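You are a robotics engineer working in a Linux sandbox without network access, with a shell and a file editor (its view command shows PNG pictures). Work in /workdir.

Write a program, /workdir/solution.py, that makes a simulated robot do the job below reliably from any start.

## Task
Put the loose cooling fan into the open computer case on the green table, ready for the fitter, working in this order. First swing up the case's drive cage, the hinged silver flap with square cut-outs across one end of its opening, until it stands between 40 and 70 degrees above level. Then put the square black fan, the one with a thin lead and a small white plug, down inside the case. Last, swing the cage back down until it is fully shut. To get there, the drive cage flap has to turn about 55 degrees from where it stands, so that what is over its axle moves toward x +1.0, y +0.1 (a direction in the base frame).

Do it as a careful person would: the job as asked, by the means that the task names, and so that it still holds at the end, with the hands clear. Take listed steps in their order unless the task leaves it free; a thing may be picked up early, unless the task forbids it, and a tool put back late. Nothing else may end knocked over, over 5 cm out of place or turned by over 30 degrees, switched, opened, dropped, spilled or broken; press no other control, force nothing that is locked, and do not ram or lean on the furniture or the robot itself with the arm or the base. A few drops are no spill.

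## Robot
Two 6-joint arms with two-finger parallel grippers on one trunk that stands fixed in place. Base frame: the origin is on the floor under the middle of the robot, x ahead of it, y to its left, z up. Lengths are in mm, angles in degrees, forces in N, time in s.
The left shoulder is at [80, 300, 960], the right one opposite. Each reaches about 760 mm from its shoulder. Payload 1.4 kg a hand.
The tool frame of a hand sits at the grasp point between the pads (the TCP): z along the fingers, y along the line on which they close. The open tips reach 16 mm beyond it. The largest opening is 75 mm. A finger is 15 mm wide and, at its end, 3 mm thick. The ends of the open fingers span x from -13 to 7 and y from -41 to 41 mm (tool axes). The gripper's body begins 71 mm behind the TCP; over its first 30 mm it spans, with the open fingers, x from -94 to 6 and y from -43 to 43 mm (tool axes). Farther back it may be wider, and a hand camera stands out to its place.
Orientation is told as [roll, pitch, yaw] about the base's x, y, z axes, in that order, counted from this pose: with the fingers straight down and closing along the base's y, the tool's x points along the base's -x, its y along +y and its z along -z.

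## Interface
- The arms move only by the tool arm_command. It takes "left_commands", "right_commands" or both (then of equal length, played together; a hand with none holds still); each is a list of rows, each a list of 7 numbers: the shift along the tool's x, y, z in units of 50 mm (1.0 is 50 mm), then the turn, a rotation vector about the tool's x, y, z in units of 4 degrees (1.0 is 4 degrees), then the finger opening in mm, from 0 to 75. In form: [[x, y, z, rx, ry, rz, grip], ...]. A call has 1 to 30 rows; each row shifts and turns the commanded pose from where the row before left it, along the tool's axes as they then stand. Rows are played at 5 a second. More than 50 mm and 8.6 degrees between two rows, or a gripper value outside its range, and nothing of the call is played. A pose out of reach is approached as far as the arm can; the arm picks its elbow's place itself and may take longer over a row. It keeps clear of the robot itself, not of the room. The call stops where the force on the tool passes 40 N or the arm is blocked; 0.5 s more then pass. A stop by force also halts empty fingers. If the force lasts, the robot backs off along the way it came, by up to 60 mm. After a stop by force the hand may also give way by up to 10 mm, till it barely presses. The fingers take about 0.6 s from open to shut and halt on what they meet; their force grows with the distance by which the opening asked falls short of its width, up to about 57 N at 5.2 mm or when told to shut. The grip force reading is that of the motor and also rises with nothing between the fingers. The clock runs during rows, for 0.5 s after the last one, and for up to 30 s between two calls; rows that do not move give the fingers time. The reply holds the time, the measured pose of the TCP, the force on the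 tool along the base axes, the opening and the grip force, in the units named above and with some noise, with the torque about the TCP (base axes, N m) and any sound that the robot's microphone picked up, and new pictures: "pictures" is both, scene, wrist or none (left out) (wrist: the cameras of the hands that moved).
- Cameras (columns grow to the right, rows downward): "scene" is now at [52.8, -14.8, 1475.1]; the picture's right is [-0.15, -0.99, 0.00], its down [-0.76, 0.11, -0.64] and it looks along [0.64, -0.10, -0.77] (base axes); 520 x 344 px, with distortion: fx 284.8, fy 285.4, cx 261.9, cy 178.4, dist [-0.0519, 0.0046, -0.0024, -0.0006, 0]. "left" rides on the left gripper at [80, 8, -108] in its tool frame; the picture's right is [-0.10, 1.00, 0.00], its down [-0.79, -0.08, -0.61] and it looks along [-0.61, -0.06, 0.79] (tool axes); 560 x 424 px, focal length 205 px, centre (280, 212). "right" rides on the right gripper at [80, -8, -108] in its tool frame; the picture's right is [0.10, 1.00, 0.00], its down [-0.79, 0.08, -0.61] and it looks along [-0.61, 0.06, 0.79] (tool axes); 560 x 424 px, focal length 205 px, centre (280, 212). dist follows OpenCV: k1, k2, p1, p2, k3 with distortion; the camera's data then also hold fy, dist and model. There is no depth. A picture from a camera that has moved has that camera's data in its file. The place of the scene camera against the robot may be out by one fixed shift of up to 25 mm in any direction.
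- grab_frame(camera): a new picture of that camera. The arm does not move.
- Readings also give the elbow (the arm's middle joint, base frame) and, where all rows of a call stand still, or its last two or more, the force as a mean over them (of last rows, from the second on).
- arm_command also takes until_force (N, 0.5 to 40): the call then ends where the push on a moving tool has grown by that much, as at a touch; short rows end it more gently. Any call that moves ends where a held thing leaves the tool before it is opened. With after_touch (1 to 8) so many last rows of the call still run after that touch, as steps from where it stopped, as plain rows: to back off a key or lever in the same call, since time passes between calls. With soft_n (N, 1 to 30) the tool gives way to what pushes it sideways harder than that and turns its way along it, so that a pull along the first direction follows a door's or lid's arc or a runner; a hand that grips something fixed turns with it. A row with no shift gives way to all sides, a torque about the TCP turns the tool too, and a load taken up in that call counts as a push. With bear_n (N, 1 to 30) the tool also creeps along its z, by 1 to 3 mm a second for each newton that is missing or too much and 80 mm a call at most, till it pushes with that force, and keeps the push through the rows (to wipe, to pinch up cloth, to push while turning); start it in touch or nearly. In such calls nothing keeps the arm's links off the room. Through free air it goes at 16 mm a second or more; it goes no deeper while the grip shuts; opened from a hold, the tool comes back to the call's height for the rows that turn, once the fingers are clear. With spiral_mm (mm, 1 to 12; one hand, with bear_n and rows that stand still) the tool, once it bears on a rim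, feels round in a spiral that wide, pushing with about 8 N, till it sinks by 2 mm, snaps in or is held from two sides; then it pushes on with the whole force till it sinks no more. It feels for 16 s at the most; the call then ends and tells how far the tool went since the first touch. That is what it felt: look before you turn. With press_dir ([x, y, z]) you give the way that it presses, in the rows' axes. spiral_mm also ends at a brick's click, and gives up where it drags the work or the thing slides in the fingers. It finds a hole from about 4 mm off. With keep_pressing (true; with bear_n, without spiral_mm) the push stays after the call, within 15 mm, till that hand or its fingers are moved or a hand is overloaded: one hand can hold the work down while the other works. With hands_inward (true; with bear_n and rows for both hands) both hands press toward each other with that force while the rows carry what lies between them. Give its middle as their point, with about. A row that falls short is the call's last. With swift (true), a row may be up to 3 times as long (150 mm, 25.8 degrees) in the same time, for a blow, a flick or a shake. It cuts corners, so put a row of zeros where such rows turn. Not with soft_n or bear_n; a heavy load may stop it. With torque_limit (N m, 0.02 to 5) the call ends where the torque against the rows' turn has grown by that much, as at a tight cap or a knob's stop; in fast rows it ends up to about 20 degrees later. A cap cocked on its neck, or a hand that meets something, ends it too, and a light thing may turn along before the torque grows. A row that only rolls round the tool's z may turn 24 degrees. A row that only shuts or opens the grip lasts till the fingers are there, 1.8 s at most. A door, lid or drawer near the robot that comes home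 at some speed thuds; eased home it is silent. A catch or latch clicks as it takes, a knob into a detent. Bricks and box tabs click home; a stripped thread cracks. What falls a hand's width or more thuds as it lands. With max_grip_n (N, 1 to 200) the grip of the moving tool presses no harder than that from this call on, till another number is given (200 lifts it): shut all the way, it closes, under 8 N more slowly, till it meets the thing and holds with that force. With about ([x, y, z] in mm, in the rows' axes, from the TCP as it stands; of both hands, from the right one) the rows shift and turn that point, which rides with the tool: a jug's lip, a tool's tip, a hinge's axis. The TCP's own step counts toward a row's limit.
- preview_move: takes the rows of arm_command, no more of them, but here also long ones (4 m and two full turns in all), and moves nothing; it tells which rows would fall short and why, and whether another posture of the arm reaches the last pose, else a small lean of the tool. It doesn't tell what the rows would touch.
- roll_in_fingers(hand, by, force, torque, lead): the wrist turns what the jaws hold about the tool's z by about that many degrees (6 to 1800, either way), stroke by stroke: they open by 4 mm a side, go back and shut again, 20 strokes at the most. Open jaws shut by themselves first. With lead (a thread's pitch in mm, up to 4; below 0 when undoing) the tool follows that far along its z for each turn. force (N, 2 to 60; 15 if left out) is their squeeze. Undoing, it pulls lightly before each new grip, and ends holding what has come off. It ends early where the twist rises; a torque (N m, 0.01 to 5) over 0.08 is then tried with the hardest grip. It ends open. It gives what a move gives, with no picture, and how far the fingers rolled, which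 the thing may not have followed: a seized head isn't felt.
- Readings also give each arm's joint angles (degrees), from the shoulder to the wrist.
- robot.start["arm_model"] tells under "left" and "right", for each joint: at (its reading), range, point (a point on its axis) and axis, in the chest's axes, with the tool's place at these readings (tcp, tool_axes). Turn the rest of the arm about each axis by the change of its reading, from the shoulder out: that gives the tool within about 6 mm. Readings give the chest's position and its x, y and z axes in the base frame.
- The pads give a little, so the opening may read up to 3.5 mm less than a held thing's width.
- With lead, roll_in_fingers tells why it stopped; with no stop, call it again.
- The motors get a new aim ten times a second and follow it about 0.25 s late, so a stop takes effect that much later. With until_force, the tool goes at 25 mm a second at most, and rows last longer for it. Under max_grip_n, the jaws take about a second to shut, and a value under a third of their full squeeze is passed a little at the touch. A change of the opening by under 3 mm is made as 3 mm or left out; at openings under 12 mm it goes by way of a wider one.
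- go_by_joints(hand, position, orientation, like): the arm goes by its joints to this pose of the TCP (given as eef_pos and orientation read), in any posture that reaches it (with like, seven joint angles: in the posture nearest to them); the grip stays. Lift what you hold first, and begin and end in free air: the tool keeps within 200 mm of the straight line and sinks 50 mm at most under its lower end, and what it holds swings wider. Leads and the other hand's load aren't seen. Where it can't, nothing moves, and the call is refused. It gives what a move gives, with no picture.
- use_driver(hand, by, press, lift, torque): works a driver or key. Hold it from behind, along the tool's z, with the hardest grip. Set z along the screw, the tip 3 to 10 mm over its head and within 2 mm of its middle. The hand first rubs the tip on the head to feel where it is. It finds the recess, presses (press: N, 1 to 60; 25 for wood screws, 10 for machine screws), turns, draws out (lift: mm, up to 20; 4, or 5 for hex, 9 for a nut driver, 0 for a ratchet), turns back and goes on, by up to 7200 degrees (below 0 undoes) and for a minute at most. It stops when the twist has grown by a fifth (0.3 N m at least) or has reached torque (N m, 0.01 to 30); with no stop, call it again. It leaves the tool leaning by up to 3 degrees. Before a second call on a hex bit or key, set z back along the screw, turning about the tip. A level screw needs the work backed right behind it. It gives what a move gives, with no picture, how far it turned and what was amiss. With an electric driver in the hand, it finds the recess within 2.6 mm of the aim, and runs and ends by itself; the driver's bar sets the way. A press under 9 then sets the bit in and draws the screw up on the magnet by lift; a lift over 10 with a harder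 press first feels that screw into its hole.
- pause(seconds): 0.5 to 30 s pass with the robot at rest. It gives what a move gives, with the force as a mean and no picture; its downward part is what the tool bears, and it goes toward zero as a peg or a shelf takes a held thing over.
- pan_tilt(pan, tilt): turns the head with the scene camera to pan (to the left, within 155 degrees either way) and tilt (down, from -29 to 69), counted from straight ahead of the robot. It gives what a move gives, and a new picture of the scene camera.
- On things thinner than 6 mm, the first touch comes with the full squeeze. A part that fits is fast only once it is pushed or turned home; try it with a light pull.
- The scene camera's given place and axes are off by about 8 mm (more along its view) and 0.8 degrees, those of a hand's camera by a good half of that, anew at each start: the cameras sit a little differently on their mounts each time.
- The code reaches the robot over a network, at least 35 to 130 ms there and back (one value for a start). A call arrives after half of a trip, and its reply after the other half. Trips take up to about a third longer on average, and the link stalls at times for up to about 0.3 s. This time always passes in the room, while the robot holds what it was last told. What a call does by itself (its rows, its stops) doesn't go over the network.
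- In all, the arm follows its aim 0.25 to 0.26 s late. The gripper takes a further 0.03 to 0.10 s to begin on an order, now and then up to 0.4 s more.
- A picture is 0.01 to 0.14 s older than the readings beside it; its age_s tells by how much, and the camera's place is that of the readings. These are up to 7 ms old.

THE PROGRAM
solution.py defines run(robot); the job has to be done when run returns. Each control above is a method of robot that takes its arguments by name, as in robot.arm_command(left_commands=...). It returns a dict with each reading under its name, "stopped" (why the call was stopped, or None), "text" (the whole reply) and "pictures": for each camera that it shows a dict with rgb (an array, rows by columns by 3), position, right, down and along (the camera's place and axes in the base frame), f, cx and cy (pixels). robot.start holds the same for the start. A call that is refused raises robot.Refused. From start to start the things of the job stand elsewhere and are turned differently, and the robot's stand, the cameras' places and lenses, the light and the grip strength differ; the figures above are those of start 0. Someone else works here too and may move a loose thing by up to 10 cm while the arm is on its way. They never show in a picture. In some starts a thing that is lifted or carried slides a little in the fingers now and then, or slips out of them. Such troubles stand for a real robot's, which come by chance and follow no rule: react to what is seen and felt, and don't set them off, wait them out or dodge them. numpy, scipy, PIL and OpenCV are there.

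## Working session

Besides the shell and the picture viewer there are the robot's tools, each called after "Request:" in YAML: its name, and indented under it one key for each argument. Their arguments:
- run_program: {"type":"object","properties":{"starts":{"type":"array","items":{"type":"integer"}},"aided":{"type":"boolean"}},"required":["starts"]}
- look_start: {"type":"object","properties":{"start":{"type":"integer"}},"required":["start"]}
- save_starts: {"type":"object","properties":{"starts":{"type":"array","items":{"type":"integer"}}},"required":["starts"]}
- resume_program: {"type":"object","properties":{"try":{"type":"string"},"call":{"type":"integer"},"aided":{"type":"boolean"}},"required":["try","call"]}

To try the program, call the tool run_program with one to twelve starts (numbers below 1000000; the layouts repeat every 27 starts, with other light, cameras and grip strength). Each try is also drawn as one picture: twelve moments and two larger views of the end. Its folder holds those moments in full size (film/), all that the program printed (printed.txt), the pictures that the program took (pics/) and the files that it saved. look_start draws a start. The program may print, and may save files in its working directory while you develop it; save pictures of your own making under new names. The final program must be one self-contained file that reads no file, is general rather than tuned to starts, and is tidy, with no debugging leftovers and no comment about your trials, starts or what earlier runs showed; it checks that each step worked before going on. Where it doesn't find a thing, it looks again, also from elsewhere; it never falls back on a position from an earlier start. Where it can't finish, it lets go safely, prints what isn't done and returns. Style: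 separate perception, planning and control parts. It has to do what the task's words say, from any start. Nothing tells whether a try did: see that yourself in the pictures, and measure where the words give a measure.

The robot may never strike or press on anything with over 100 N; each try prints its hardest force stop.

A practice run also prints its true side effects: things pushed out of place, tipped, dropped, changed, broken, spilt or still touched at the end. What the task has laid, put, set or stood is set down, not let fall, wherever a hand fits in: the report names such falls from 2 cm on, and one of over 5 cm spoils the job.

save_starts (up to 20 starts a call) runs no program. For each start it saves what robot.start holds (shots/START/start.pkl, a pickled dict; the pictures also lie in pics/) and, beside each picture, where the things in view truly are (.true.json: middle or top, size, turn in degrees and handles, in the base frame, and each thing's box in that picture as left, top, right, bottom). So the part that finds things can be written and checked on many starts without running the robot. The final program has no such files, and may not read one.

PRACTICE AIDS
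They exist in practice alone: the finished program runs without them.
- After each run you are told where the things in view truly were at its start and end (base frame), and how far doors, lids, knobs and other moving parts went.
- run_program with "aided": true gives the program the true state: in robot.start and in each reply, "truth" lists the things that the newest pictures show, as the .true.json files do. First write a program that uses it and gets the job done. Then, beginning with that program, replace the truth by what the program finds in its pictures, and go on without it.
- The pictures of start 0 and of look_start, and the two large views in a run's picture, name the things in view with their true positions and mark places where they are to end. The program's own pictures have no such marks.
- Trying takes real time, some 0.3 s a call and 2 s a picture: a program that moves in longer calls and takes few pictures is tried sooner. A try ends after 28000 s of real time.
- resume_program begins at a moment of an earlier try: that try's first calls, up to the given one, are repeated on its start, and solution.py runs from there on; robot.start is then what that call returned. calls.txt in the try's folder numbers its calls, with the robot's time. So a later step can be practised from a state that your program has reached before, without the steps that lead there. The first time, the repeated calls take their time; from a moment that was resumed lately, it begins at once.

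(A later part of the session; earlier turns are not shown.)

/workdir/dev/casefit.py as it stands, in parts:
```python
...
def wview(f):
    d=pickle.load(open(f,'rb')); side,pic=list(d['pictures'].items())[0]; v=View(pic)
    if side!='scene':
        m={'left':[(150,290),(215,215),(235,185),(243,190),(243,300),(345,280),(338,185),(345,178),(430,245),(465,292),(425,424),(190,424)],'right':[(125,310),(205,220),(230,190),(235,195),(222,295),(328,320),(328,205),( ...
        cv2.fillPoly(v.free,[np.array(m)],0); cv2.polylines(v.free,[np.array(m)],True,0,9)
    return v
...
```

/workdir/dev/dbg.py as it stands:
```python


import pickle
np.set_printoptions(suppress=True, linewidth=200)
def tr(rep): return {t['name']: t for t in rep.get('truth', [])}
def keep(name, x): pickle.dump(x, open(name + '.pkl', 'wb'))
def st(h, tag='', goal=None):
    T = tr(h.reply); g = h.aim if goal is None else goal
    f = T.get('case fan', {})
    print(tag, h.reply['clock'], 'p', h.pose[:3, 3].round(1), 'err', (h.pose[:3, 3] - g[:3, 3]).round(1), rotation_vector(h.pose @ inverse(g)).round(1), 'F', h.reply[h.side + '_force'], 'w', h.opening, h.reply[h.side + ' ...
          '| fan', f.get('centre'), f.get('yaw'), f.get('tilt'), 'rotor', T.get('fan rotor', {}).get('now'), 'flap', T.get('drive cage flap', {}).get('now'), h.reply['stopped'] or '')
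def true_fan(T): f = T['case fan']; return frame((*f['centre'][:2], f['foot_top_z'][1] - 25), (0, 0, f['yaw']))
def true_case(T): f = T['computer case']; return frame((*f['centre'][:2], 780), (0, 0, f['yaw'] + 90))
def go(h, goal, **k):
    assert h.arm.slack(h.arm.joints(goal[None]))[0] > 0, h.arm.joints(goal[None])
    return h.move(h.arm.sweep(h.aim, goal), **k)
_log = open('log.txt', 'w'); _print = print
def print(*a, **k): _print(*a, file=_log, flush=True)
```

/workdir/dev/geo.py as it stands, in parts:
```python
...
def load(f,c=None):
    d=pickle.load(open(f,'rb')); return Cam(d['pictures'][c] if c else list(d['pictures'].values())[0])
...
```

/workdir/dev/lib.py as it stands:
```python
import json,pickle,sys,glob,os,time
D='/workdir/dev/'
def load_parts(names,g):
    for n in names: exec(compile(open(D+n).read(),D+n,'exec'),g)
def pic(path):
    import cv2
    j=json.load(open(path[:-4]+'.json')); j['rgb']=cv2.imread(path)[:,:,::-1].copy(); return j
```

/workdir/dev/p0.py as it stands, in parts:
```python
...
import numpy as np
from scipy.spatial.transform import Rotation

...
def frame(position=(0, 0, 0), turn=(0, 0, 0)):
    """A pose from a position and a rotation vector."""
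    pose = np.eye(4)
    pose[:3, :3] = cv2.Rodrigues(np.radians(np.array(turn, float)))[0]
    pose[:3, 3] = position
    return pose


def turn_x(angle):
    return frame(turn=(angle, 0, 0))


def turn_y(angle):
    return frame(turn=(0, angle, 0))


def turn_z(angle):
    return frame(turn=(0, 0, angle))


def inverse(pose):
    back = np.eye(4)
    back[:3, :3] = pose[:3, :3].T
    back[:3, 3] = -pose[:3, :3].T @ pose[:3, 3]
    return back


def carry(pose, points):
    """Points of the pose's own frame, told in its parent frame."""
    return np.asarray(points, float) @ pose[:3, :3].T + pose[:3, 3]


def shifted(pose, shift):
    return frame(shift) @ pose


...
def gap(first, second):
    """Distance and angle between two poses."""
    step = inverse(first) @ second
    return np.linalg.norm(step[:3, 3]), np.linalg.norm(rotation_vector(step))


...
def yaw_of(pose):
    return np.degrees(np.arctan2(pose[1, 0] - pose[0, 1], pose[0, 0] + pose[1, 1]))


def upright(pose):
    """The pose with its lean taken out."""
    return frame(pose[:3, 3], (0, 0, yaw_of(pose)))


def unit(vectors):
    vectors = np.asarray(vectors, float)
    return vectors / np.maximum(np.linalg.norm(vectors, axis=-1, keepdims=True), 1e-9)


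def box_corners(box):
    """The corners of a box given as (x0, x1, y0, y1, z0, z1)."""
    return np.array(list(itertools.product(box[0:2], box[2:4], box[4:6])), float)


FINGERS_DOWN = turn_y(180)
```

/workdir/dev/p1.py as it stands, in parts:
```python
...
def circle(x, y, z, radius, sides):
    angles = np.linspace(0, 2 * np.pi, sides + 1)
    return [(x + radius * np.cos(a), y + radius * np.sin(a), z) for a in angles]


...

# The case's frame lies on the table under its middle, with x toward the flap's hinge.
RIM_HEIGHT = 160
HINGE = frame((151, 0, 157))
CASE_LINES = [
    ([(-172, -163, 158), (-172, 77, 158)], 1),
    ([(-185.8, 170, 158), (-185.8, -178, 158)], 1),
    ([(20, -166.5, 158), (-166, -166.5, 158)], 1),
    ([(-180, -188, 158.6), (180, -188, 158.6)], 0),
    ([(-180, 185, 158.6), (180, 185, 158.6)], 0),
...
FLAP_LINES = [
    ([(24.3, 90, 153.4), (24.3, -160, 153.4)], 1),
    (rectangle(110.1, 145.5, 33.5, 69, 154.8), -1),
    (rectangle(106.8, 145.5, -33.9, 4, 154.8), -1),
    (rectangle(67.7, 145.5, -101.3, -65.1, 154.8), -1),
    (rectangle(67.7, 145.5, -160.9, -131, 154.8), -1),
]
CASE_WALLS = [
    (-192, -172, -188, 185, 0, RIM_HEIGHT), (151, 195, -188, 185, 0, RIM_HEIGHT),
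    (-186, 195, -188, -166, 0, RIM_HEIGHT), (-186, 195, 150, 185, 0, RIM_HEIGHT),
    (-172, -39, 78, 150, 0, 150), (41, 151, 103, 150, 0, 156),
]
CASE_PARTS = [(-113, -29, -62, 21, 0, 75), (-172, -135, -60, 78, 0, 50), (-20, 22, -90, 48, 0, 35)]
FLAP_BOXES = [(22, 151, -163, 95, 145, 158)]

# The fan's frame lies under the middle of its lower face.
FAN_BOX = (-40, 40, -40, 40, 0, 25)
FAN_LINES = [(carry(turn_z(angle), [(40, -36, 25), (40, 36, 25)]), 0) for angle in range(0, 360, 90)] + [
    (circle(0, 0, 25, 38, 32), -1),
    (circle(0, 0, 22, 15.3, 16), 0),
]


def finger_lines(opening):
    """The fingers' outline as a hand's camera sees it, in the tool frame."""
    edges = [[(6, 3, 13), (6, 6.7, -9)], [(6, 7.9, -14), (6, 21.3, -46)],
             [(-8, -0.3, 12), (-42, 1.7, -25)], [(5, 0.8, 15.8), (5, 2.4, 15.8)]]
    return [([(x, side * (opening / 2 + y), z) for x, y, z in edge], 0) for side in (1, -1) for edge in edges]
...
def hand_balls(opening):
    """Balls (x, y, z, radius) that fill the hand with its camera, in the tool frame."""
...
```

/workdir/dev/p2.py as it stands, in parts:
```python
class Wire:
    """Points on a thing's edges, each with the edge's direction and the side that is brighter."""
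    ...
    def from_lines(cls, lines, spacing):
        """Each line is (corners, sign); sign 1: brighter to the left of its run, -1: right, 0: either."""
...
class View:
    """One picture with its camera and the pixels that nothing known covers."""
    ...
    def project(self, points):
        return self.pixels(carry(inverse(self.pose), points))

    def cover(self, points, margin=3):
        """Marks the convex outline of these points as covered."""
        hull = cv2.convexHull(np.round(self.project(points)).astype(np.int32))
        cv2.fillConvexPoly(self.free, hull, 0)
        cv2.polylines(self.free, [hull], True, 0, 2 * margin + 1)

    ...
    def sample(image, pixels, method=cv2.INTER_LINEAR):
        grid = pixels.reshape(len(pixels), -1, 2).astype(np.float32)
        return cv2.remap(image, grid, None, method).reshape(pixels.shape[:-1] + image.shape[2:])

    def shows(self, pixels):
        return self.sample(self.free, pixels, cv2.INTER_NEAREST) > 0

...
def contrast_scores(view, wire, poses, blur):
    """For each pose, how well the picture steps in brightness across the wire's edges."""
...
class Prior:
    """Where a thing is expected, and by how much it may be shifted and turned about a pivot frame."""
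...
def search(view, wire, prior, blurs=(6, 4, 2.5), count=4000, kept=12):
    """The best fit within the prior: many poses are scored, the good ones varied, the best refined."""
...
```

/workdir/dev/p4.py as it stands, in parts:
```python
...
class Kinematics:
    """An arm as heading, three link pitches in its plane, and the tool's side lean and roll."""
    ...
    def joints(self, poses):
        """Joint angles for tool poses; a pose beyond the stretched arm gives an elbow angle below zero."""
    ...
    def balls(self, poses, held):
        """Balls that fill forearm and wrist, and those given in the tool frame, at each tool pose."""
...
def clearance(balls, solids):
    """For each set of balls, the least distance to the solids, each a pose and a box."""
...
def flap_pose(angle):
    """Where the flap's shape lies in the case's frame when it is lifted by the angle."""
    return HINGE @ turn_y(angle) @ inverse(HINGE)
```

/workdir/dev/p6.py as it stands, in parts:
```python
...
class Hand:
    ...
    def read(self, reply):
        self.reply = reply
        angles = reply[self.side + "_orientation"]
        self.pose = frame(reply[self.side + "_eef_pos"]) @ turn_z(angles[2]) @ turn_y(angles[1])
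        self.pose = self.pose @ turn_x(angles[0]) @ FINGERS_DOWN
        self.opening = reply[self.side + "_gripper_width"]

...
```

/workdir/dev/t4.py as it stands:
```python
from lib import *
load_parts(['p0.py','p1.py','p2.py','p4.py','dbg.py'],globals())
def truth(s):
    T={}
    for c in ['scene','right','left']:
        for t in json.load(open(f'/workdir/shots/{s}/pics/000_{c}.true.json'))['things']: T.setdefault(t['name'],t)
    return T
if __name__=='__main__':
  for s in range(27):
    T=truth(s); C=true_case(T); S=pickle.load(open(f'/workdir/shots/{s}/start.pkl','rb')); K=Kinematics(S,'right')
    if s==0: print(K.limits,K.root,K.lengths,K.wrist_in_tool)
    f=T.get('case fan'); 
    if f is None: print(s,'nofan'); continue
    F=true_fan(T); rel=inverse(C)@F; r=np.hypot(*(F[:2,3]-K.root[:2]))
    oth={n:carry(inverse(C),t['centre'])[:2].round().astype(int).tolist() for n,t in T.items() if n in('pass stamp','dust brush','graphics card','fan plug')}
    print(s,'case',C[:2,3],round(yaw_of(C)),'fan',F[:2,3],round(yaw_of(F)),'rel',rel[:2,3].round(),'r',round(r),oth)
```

View /workdir/dev/a.png

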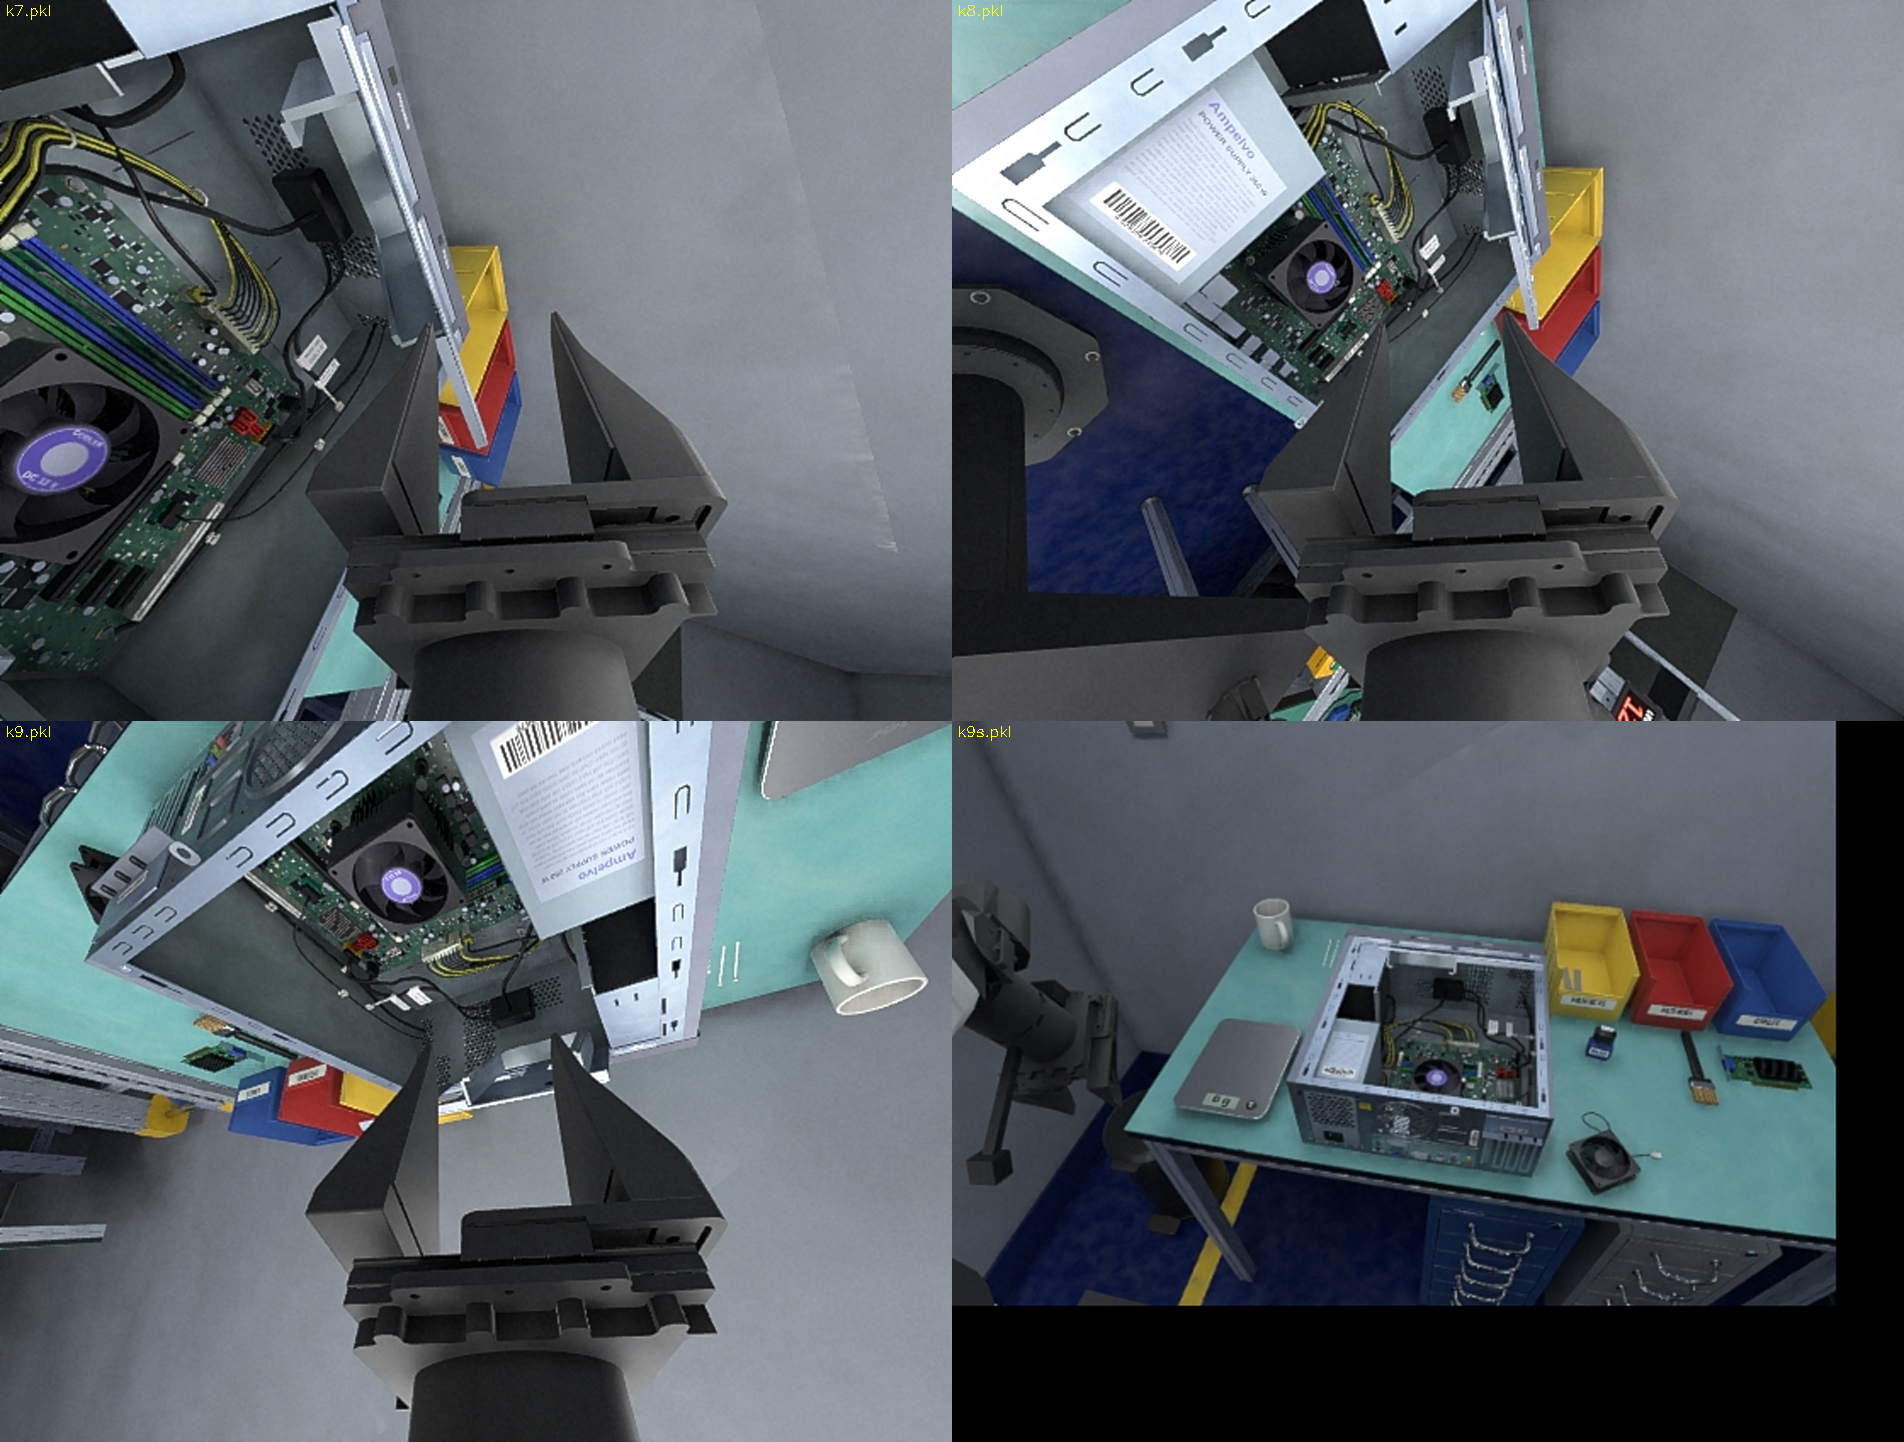

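```bash
cd /workdir/dev; python3 - <<'EOF'
s=open('p1.py').read()
s=s.replace("# The case's frame lies","TABLE_HEIGHT = 780\n\n# The case's frame lies")
s=s.replace("RIM_HEIGHT = 160\n","RIM_HEIGHT = 160\nCASE_BOX = (-190, 195, -188, 185, 0, RIM_HEIGHT)\n")
open('p1.py','w').write(s)
EOF
cat > p3.py <<'EOF'


def seen_from(view, pose, shift, turn):
    """A prior for a thing that is off its expected pose because the camera is off its own."""
    return Prior(pose, frame(view.pose[:3, 3]), shift, turn)


def case_wire(angle, spacing=6):
    """The case's edges, and the flap's where it is known to be shut."""
    return Wire.from_lines(CASE_LINES + (FLAP_LINES if angle == 0 else []), spacing)


def spot_case(view):
    """Seeks the case with its flap shut all over the table."""
    places = np.array(list(itertools.product(range(330, 950, 14), range(-600, 601, 14), [TABLE_HEIGHT])))
    poses = np.concatenate([np.tile(turn_z(yaw), (len(places), 1, 1)) for yaw in range(-36, 37, 6)])
    poses[:, :3, 3] = np.tile(places, (len(poses) // len(places), 1))
    scores = contrast_scores(view, case_wire(0, 30), poses, 2.5)
    fits = []
    for _ in range(3):
        pose = poses[scores.argmax()]
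        prior = Prior(pose, pose @ frame((0, 0, RIM_HEIGHT)), (12, 12, 15), (1, 1, 3))
        fits.append(search(view, case_wire(0, 8), prior, blurs=(2.5, 1.5), count=2000, kept=6))
        scores[np.linalg.norm(poses[:, :3, 3] - pose[:3, 3], axis=1) < 30] = -np.inf
    return max(fits, key=lambda fit: fit.hits)


def spot_fans(view, height):
    """Places on the green table where something dark of the fan's size lies, the likeliest first."""
    cell = 4
    grid = np.stack(np.meshgrid(np.arange(200, 950, cell), np.arange(-750, 750, cell), [height + 18], indexing="ij"), -1)
    pixels = view.project(grid[:, :, 0])
    shown = view.shows(pixels) & (carry(inverse(view.pose), grid[:, :, 0])[..., 2] > 20)
    red, green, blue = np.moveaxis(view.sample(cv2.blur(view.rgb, (3, 3)).astype(np.float32), pixels), -1, 0)
    table = shown & (green > 1.15 * red + 3) & (np.abs(blue - green) < 0.25 * green)
    if table.sum() < 200:
        return []
    light = np.percentile(green[table], 70)
    table &= green > 0.5 * light
    dark = shown & ~table & (np.maximum(red, blue) < 0.65 * light)
    radius = cell * np.hypot(*np.mgrid[-20:21, -20:21])
    disc, ring = radius < 38, (radius > 62) & (radius < 80)

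    def share(mask, area):
        return cv2.filter2D(mask.astype(np.float32), -1, (area / area.sum()).astype(np.float32))

    scores = share(dark, disc) / np.maximum(share(shown, disc), 0.75)
    scores *= share(table, ring) / np.maximum(share(shown, ring), 0.5)
    spots = []
    while len(spots) < 3 and scores.max() > 0.35:
        best = np.unravel_index(scores.argmax(), scores.shape)
        spots.append(frame((*grid[best][0, :2], height)))
        if DEBUG: print('   spot', grid[best][0, :2], scores.max().round(2))
        scores[np.linalg.norm(grid[:, :, 0] - grid[best], axis=-1) < 70] = 0
    return spots


def fit_fan(view, near, shift, yaw):
    """Fits the fan's edges near a pose, which may be off by about this shift and yaw."""
    return search(view, Wire.from_lines(FAN_LINES, 3), Prior(near, near, shift, (2.5, 2.5, yaw)))
EOF
cat > t5.py <<'EOF'
from lib import *
from t4 import truth
DEBUG=False
load_parts(['p0.py','p1.py','p2.py','p3.py','p4.py'],globals())
np.set_printoptions(suppress=True,precision=1)
for s in range(27):
    T=truth(s); S=pickle.load(open(f'/workdir/shots/{s}/start.pkl','rb')); v=View(S['pictures']['scene']); t=time.time()
    f=spot_case(v); c=T['computer case']; e=f.pose[:3,3]-(*c['centre'][:2],780)
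    v.cover(carry(f.pose,box_corners(CASE_BOX)),1)
    sp=spot_fans(v,f.pose[2,3])
    print(s,'%.1fs'%(time.time()-t),e,round(yaw_of(f.pose)-c['yaw']-90,1),round(f.share,2),f.shown,'fan',[(p[:2,3]-T['case fan']['centre'][:2]-e[:2]).round().tolist() for p in sp])
EOF
sed -i 's/^_log = .*/DEBUG = True\n_log = open("log.txt", "w"); _print = print/' dbg.py; python3 t5.py
```

```text
0 1.8s [33.9  1.8  1.7] 0.1 0.86 367 fan [[-22.0, 9.0], [-22.0, -127.0], [106.0, -163.0]]
1 1.6s [ 4.9  1.8 12.8] -0.6 0.81 367 fan [[-8.0, 1.0], [36.0, -123.0], [-20.0, -203.0]]
2 1.5s [11.3 24.8 18.7] -0.1 0.74 367 fan [[-7.0, -9.0], [105.0, -281.0], [-235.0, -233.0]]
3 1.6s [ 17.   -1.5 -11.6] -0.1 0.86 367 fan [[-14.0, 2.0], [-22.0, -158.0], [-78.0, -234.0]]
4 1.5s [12.2 -0.6  7.8] 0.4 0.73 367 fan [[-11.0, -3.0], [-95.0, -259.0], [-247.0, -91.0]]
5 1.5s [15.8 -5.7 -6.4] 0.6 0.83 367 fan [[0.0, 3.0], [-100.0, -77.0], [-136.0, -149.0]]
6 1.5s [-8.8 30.4  4.1] 0.4 0.8 367 fan [[-10.0, -10.0], [86.0, -354.0], [-22.0, -346.0]]
7 1.5s [  1.5 -14.3  -2.7] 0.2 0.82 367 fan [[-11.0, -8.0], [25.0, -180.0], [-43.0, -252.0]]
8 1.5s [ 3.5  3.7 21.4] 0.2 0.87 367 fan [[-4.0, 4.0], [-68.0, -468.0], [36.0, -124.0]]
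9 1.7s [-8.7  4.8  6.9] 0.2 0.85 367 fan [[-14.0, 0.0], [-86.0, -128.0], [-214.0, -252.0]]
10 1.6s [29.2 -4.3  3.3] 0.3 0.84 367 fan [[-7.0, -3.0], [33.0, -147.0], [-31.0, -223.0]]
11 2.1s [ -8.6 -24.8  14.6] -0.2 0.84 367 fan [[6.0, 2.0], [-78.0, -430.0], [-150.0, -430.0]]
12 1.6s [ 0.6  5.4 16.3] -0.6 0.81 367 fan [[-11.0, 1.0], [-103.0, -171.0], [93.0, -291.0]]
13 1.9s [  6.7 -18.  -14.6] 0.1 0.79 367 fan [[-15.0, 4.0], [-15.0, -224.0], [-23.0, -492.0]]
14 1.6s [ 31.7   0.4 -15.3] -0.2 0.87 367 fan [[-10.0, -2.0], [10.0, -214.0], [78.0, -114.0]]
15 1.6s [ 15.6 -16.2 -11.1] 0.0 0.82 367 fan [[-6.0, -2.0], [26.0, -214.0], [94.0, -138.0]]
16 1.8s [ -6.4 -14.1  10.7] -0.2 0.88 367 fan [[0.0, -5.0], [52.0, -189.0], [252.0, -309.0]]
17 2.1s [25.7 21.1 -9.3] 0.6 0.78 367 fan [[4.0, -2.0], [108.0, -210.0], [-144.0, -390.0]]
18 1.9s [  8.7 -13.2  -7.1] -0.5 0.83 367 fan [[-17.0, -8.0], [-93.0, -184.0], [-157.0, -260.0]]
19 1.6s [-11.9 -12.9  12.5] -0.3 0.83 367 fan [[-8.0, -0.0], [-20.0, -204.0], [168.0, -312.0]]
20 2.0s [ 16.4 -16.    0.6] -0.9 0.81 367 fan [[-17.0, 1.0], [-105.0, -103.0], [-165.0, -179.0]]
21 1.9s [-12.3  -1.   -4.9] -0.7 0.79 367 fan [[-3.0, 5.0], [-107.0, -155.0], [-211.0, -307.0]]
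22 1.8s [ 34.5 -24.1  11.8] 0.2 0.82 367 fan [[-4.0, 3.0], [-8.0, -137.0], [108.0, -181.0]]
23 1.8s [24.8 -5.5 -7.6] -0.4 0.77 367 fan [[-10.0, 12.0], [-154.0, -104.0], [-14.0, -180.0]]
24 1.8s [-10.1  -6.   27.7] 1.1 0.78 367 fan [[-12.0, -3.0], [328.0, -351.0], [196.0, -351.0]]
25 1.6s [-0.3 10.  10.4] 0.2 0.87 367 fan [[-7.0, -4.0], [-23.0, -228.0], [49.0, -124.0]]
26 1.6s [-11.3 -12.2   5.8] -0.3 0.89 367 fan [[-10.0, 0.0], [-86.0, -316.0], [-110.0, -544.0]]
```

```bash
cd /workdir/dev; cat > t6.py <<'EOF'
from lib import *
load_parts(['p0.py','p1.py','p2.py'],globals())
from casefit import wview
from geo import grid
P=pickle.load(open('poses.pkl','rb')); print(list(k[-7:] for k in P))
ims=[]
for k in [k for k in P if k.endswith(('c2.pkl','c3.pkl'))]:
    v=wview(k); u=np.linspace(80,-200,701); w=np.linspace(60,-200,651); U,V=np.meshgrid(u,w,indexing='ij')
    px=v.project(carry(P[k],np.stack([U,V,U*0+14],-1))).astype(np.float32); im=cv2.remap(v.rgb[:,:,::-1].copy(),px[...,0],px[...,1],cv2.INTER_CUBIC); im=(255*(im/255.)**0.6).astype(np.uint8)
    ims.append(grid(im,(80,-200),(60,-200)))
s=cv2.imread('/workdir/start0/pics/000_scene.png'); s=cv2.resize(s,(1302,int(1302*s.shape[0]/s.shape[1])),interpolation=cv2.INTER_CUBIC)[100:700]
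cv2.imwrite('a.png',np.vstack([np.hstack(ims),s]))
EOF
python3 t6.py
```

```text
['/c1.pkl', '/c2.pkl', '/c3.pkl', '/c4.pkl', '/k1.pkl', '/k2.pkl', '/v0.pkl', '/v1.pkl', '/v2.pkl', '/v3.pkl', '/v5.pkl', '/v6.pkl', '/v7.pkl', '/v8.pkl', '/v9.pkl']
```

View /workdir/dev/a.png

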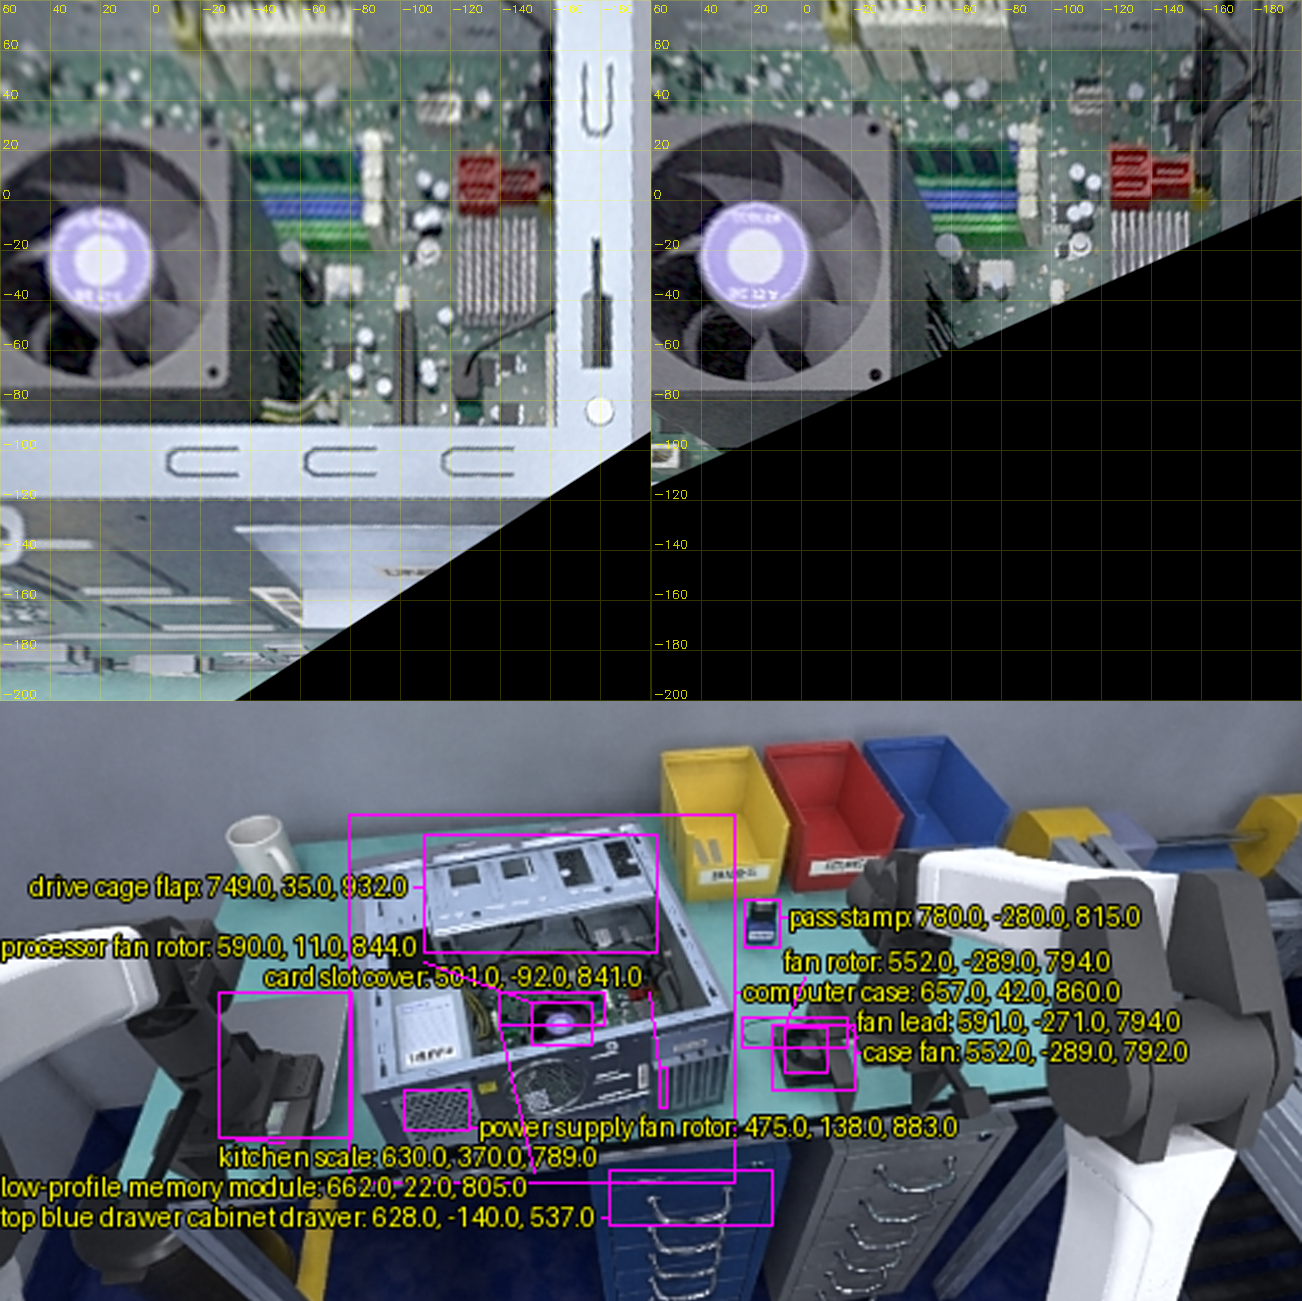

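```bash
cd /workdir/dev; python3 - <<'EOF'
s=open('p1.py').read()
a=s.index('CASE_WALLS = ['); b=s.index("# The fan's frame lies")
s=s[:a]+'''CASE_WALLS = [
    (-192, -176, -188, 185, 0, RIM_HEIGHT), (151, 195, -188, 185, 0, RIM_HEIGHT),
    (-186, 195, -188, -180, 0, RIM_HEIGHT), (-186, 195, 150, 185, 0, RIM_HEIGHT),
    (-186, 195, -188, -166, 150, RIM_HEIGHT), (-192, -171, -188, 185, 150, RIM_HEIGHT),
]
CASE_PARTS = [
    (-176, -39, 78, 150, 0, 150),  # power supply
    (41, 151, 103, 150, 0, 156),  # optical drive bay
    (-113, -29, -62, 21, 0, 75),  # processor cooler
    (-176, -135, -70, 78, 0, 50),  # sockets
    (-3, 22, -90, 48, 0, 35),  # memory
]
BOARD_HEIGHT = 22
FLAP_EDGE, FLAP_TOP, FLAP_UNDERSIDE = 24, 157, 147
FLAP_BOXES = [(FLAP_EDGE, 151, -163, 95, FLAP_UNDERSIDE, FLAP_TOP), (52, 151, -45, 85, 120, FLAP_TOP)]

'''+s[b:]
s=s.replace('''    (circle(0, 0, 22, 15.3, 16), 0),
]
''','''    (circle(0, 0, 22, 15.3, 16), 0),
]
FAN_BALLS = np.array([(x, y, z, 6) for x in (-35, 0, 35) for y in (-35, 0, 35) for z in (6, 19)], float)
FAN_WALL, ROTOR_TOP = 39, 23
LEAD_HANG = 190

FINGERTIP = np.array([(6, 0, 16), (-7, 0, 16)], float)
''')
open('p1.py','w').write(s)
s=open('p0.py').read()
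s=s.replace("from scipy.spatial","from scipy import ndimage\nfrom scipy.spatial")
s=s.replace('''def turn_x(angle):''','''def frames(positions, turns):
    """Many poses from rows of positions and of rotation vectors."""
    positions, turns = np.broadcast_arrays(np.asarray(positions, float), np.asarray(turns, float))
    poses = np.tile(np.eye(4), (len(positions), 1, 1))
    poses[:, :3, :3] = Rotation.from_rotvec(np.radians(turns)).as_matrix()
    poses[:, :3, 3] = positions
    return poses


def lattice(*axes):
    """All combinations of the values, one to a row."""
    return np.array(list(itertools.product(*axes)), float)


def turn_x(angle):''')
s=s.replace("return np.array(list(itertools.product(box[0:2], box[2:4], box[4:6])), float)","return lattice(box[0:2], box[2:4], box[4:6])")
open('p0.py','w').write(s)
s=open('p3.py').read()
a=s.index('    places = np.array'); b=s.index('    scores = contrast')
s=s[:a]+'''    grid = lattice(range(330, 950, 14), range(-600, 601, 14), [TABLE_HEIGHT], [0], [0], range(-36, 37, 6))
    poses = frames(grid[:, :3], grid[:, 3:])
'''+s[b:]
open('p3.py','w').write(s)
EOF
cat > p5.py <<'EOF'


def case_solids(case, angle):
    """The case with its parts, and its flap lifted by the angle."""
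    flap = case @ flap_pose(angle)
    return [(case, box) for box in CASE_WALLS + CASE_PARTS] + [(flap, box) for box in FLAP_BOXES]


def table_solid(pose):
    """The table under a thing that stands on it."""
    return upright(pose), (-900, 900, -900, 900, -60, 0)


def strain(arm, poses, held, solids, room=20):
    """A cost for poses near a joint limit or a solid; infinite where they can't be taken."""
    slack = arm.slack(arm.joints(poses))
    costs = np.where(slack > 1, np.maximum(10 - slack, 0) ** 2 / 10, np.inf)
    free = np.isfinite(costs)
    distance = clearance(arm.balls(poses[free], held), solids)
    costs[free] += np.where(distance > 4, 20 * np.maximum(1 - distance / room, 0) ** 2, np.inf)
    return costs


def pinch(wall, flip, lean):
    """The tool's pose in the fan's frame for pinching the top of a wall, leaning along that wall."""
    pose = FINGERS_DOWN @ turn_z(flip) @ turn_y(lean)
    tips = carry(pose, FINGERTIP)
    lowest = tips[tips[:, 2].argmin()]
    middle = tips.mean(axis=0) + min(1, abs(lean) / 20) * (lowest - tips.mean(axis=0))
    return turn_z(wall) @ shifted(pose, (-middle[0], -FAN_WALL, ROTOR_TOP - lowest[2]))


def loaded_balls(grasp):
    """The balls of the hand and of the fan that it holds."""
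    fan = np.column_stack([carry(inverse(grasp), FAN_BALLS[:, :3]), FAN_BALLS[:, 3]])
    return np.vstack([hand_balls(FAN_OPENING), fan])


def placements(arm, case, angle, grasp):
    """Poses of the fan with its lowest corner on the board, in the case's frame, and their costs; best first."""
    turns = lattice(range(-36, 37, 9), range(-36, 37, 9), [0])
    turns = turns[np.linalg.norm(turns, axis=1) < 40]
    spins = frames((0, 0, 0), lattice([0], [0], range(0, 360, 15)))
    turned = (frames((0, 0, 0), turns)[:, None] @ spins).reshape(-1, 4, 4)
    middle = turned[:, :3, :3] @ (0, 0, 12.5)
    depth = -((box_corners(FAN_BOX) - (0, 0, 12.5)) @ turned[:, 2, :3].T).min(axis=0)
    turned[:, :3, 3] = np.outer(depth + BOARD_HEIGHT, (0, 0, 1)) - middle
    places = frames(lattice(range(-120, 1, 20), range(-130, -99, 10), [0]), (0, 0, 0))
    fans = (places[:, None] @ turned).reshape(-1, 4, 4)
    costs = strain(arm, case @ fans @ grasp, loaded_balls(grasp), case_solids(case, angle))
    costs += np.tile((depth - 12.5) ** 2 / 60, len(places))
    order = np.argsort(costs)[:min(200, np.isfinite(costs).sum())]
    return fans[order], costs[order]


def way_up(arm, start, grasp, solids, rise, wish=None):
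    """A clear way on which the fan rises from the tool's start pose, and its cost.

    On each level the fan may step aside and the hand may tip outward; wish gives a cost for the fan's places.
    """
    steps, tips = np.arange(-90, 91, 15), np.arange(0, 76, 5)
    shape = len(steps), len(steps), len(tips)
    grid = lattice(steps, steps, tips)
    middle = carry(start @ inverse(grasp), (0, 0, 12.5))
    outward = unit(np.cross(middle - arm.root, (0, 0, 1)))
    level_poses = frames(middle + grid * (1, 1, 0), np.outer(grid[:, 2], outward)) @ shifted(start, -middle)
    levels = np.linspace(0, rise, round(rise / 20) + 1)
    totals = [np.where(grid.any(axis=1), np.inf, 0).reshape(shape)]
    sidestep = -0.3 * np.abs(np.mgrid[-1:2, -1:2, -1:2]).sum(axis=0)
    for level in levels[1:]:
        total = ndimage.grey_erosion(totals[-1], structure=sidestep, mode="constant", cval=np.inf).ravel()
        open_cells = np.isfinite(total)
        poses = frame((0, 0, level)) @ level_poses[open_cells]
        total[open_cells] += strain(arm, poses, loaded_balls(grasp), solids, room=30)
        if wish:
            total += wish(middle + grid * (1, 1, 0) + (0, 0, level))
        totals.append(total.reshape(shape))
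    cost = totals[-1].min()
    if not np.isfinite(cost):
        return None, cost
    cells = [np.array(np.unravel_index(totals[-1].argmin(), shape))]
    for total in totals[-2::-1]:
        near = np.clip(cells[-1] + lattice(*[(0, -1, 1)] * 3).astype(int), 0, np.array(shape) - 1)
        cells.append(near[np.argmin(total[tuple(near.T)] + 0.3 * np.abs(near - cells[-1]).sum(axis=1))])
    way = [shifted(level_poses[np.ravel_multi_index(cell, shape)], (0, 0, level)) for cell, level in zip(cells[::-1], levels)]
    return way, cost / len(way)


def way_in(arm, case, angle, grasp):
    """The tool's way from high over the case, where the lead hangs clear of the rim, down to the board."""

    def wish(places):
        x, y, z = carry(inverse(case), places).T
        return (z > RIM_HEIGHT + 50) * (np.maximum(-70 - x, 0) ** 2 + np.maximum(-65 - y, 0) ** 2) / 200

    fans, costs = placements(arm, case, angle, grasp)
    found = []
    while len(fans) and len(found) < 4:
        rise = RIM_HEIGHT + LEAD_HANG - fans[0][2, 3]
        way, cost = way_up(arm, case @ fans[0] @ grasp, grasp, case_solids(case, angle), rise, wish)
        found.append((costs[0] + cost, way))
        others = np.array([np.hypot(*gap(fans[0], fan)) > 25 for fan in fans])
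        fans, costs = fans[others], costs[others]
    cost, way = min(found, key=lambda entry: entry[0], default=(np.inf, None))
    return (way[::-1] if way else None), cost
EOF
sed -i 's/^FAN_WALL, ROTOR_TOP = 39, 23/FAN_WALL, ROTOR_TOP = 39, 23\nFAN_OPENING = 20/' p1.py
cat > t7.py <<'EOF'
from lib import *
from t4 import truth
DEBUG=False
load_parts(['p0.py','p1.py','p2.py','p3.py','p4.py','p5.py'],globals())
np.set_printoptions(suppress=True,precision=0,linewidth=200)
S=pickle.load(open(f'/workdir/shots/0/start.pkl','rb')); K=Kinematics(S,'right')
for s in (14,15,5,24,6):
    c=truth(s)['computer case']; case=frame((*c['centre'][:2],780),(0,0,c['yaw']+90)); print('start',s)
    for flip in (0,180):
        for lean in (-45,-30,-15,0,15,30):
            t=time.time(); G=pinch(0,flip,lean); f,co=placements(K,case,55,G)
            if not len(f): print(flip,lean,'none'); continue
            P=(case@f[0]@G)[None]; cl=clearance(K.balls(P,loaded_balls(G)),case_solids(case,55))[0]
            print(flip,lean,'cost %.1f'%co[0],'at',carry(f[0],(0,0,12.5)),'yaw',round(yaw_of(f[0])),'incl',round(np.degrees(np.arccos(f[0][2,2]))),'cl %.0f'%cl,'j',K.joints(P)[0],'%.1fs'%(time.time()-t))
EOF
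python3 t7.py
```

```text
start 14
0 -45 cost 12.4 at [-120. -120.   57.] yaw 90 incl 28 cl 11 j [ 24.  55.  34.  75.  13. -67.] 1.4s
0 -30 cost 7.9 at [ -80. -120.   52.] yaw 90 incl 20 cl 13 j [ 23.  52.  42.  61.  13. -69.] 1.1s
0 -15 cost 5.2 at [ -80. -120.   46.] yaw 90 incl 18 cl 12 j [ 24.  55.  39.  64.   7. -67.] 0.9s
0 0 cost 6.0 at [ -80. -120.   51.] yaw 90 incl 27 cl 15 j [ 30.  53.  44.  59. -13. -63.] 0.7s
0 15 cost 6.0 at [   0. -110.   50.] yaw 135 incl 25 cl 14 j [  27.   66.   24.   62.   -7. -106.] 0.5s
0 30 cost 9.9 at [   0. -110.   58.] yaw 135 incl 32 cl 16 j [  29.   57.   43.   44.  -15. -102.] 0.4s
180 -45 cost 9.0 at [   0. -110.   50.] yaw 135 incl 25 cl 10 j [ 28.  61.  35.  46. -36.  71.] 1.3s
180 -30 cost 11.5 at [   0. -110.   59.] yaw 135 incl 28 cl 14 j [ 28.  58.  37.  45. -33.  68.] 1.1s
180 -15 cost 10.4 at [-120. -120.   47.] yaw 180 incl 13 cl 7 j [27. 43. 61. 51. -3. 28.] 0.9s
180 0 cost 9.7 at [-120. -130.   47.] yaw 180 incl 13 cl 8 j [24. 58. 31. 78.  4. 25.] 0.7s
180 15 cost 7.2 at [ -40. -120.   46.] yaw -75 incl 13 cl 10 j [ 30.  62.  31.  79. -11. -75.] 0.5s
180 30 cost 9.1 at [ -40. -120.   53.] yaw -75 incl 20 cl 12 j [ 32.  63.  29.  80. -18. -71.] 0.4s
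start 15
0 -45 cost 15.4 at [-120. -120.   57.] yaw 105 incl 25 cl 8 j [ 28.  58.  30.  76.  20. -79.] 1.2s
0 -30 cost 7.9 at [ -80. -120.   52.] yaw 90 incl 20 cl 13 j [ 28.  60.  29.  67.  11. -65.] 0.9s
0 -15 cost 6.0 at [ -60. -120.   51.] yaw 90 incl 27 cl 15 j [ 30.  56.  38.  56.   0. -64.] 0.7s
0 0 cost 6.3 at [ -80. -120.   51.] yaw 90 incl 27 cl 15 j [ 35.  64.  23.  70. -15. -58.] 0.5s
0 15 cost 9.1 at [   0. -110.   57.] yaw 135 incl 38 cl 16 j [  31.   57.   44.   39.   -6. -101.] 0.4s
0 30 cost 11.5 at [   0. -110.   58.] yaw 135 incl 32 cl 16 j [ 34.  69.  21.  56. -18. -98.] 0.3s
180 -45 cost 10.2 at [   0. -120.   49.] yaw 165 incl 18 cl 9 j [ 28.  66.  23.  51. -17.  44.] 1.2s
180 -30 cost 11.8 at [-120. -130.   47.] yaw 180 incl 13 cl 6 j [31. 53. 43. 62. -4. 32.] 0.9s
180 -15 cost 10.4 at [-120. -120.   47.] yaw 180 incl 13 cl 7 j [32. 49. 49. 56. -5. 32.] 0.7s
180 0 cost 9.8 at [-120. -130.   46.] yaw 180 incl 18 cl 8 j [ 34.  62.  25.  77. -10.  32.] 0.5s
180 15 cost 9.8 at [ -40. -120.   53.] yaw -75 incl 20 cl 11 j [ 32.  64.  24.  80.  -4. -72.] 0.4s
180 30 cost 12.0 at [   0. -110.   60.] yaw -60 incl 28 cl 15 j [ 32.  65.  26.  69. -12. -84.] 0.3s
start 5
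0 -45 cost 17.9 at [-100. -120.   63.] yaw 75 incl 32 cl 10 j [ 28.  60.  27.  61.   4. -56.] 0.8s
0 -30 cost 12.4 at [ -80. -120.   57.] yaw 90 incl 28 cl 12 j [ 27.  64.  22.  62.   8. -68.] 0.6s
0 -15 cost 9.5 at [ -60. -120.   56.] yaw 90 incl 36 cl 14 j [ 29.  60.  34.  48.  -3. -67.] 0.4s
0 0 cost 13.2 at [ -60. -120.   57.] yaw 105 incl 37 cl 10 j [ 31.  63.  29.  52. -10. -77.] 0.3s
0 15 cost 16.9 at [ -20. -120.   57.] yaw 135 incl 38 cl 7 j [  29.   64.   30.   45.   -5. -103.] 0.2s
0 30 cost 16.9 at [ -20. -120.   57.] yaw 135 incl 38 cl 7 j [  33.   67.   30.   40.  -22. -100.] 0.2s
180 -45 cost 12.9 at [-120. -130.   52.] yaw 180 incl 20 cl 8 j [29. 62. 26. 65. -6. 31.] 0.8s
180 -30 cost 28.2 at [ -20. -120.   65.] yaw 135 incl 37 cl 4 j [ 31.  66.  27.  40. -39.  68.] 0.6s
180 -15 cost 10.7 at [-120. -130.   47.] yaw 180 incl 13 cl 7 j [29. 63. 23. 68. -4. 29.] 0.4s
180 0 cost 17.0 at [-100. -130.   57.] yaw 180 incl 28 cl 7 j [29. 63. 23. 66. -5. 27.] 0.3s
180 15 none
180 30 cost 24.0 at [   0. -100.   59.] yaw -45 incl 28 cl 6 j [  29.   72.   18.   62.  -11. -102.] 0.2s
start 24
0 -45 none
0 -30 cost 18.4 at [ -60. -110.   56.] yaw 90 incl 36 cl 6 j [ 34.  67.  21.  46.   5. -61.] 0.4s
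0 -15 cost 23.5 at [ -80. -110.   61.] yaw 90 incl 37 cl 5 j [ 37.  64.  25.  48.  -3. -56.] 0.2s
0 0 none
0 15 none
0 30 none
180 -45 none
180 -30 none
180 -15 none
180 0 none
180 15 none
180 30 none
start 6
0 -45 none
0 -30 cost 20.1 at [ -60. -110.   56.] yaw 90 incl 36 cl 6 j [ 55.  68.  19.  48. -12. -43.] 0.5s
0 -15 none
0 0 none
0 15 none
0 30 none
180 -45 none
180 -30 none
180 -15 none
180 0 none
180 15 none
180 30 none
```

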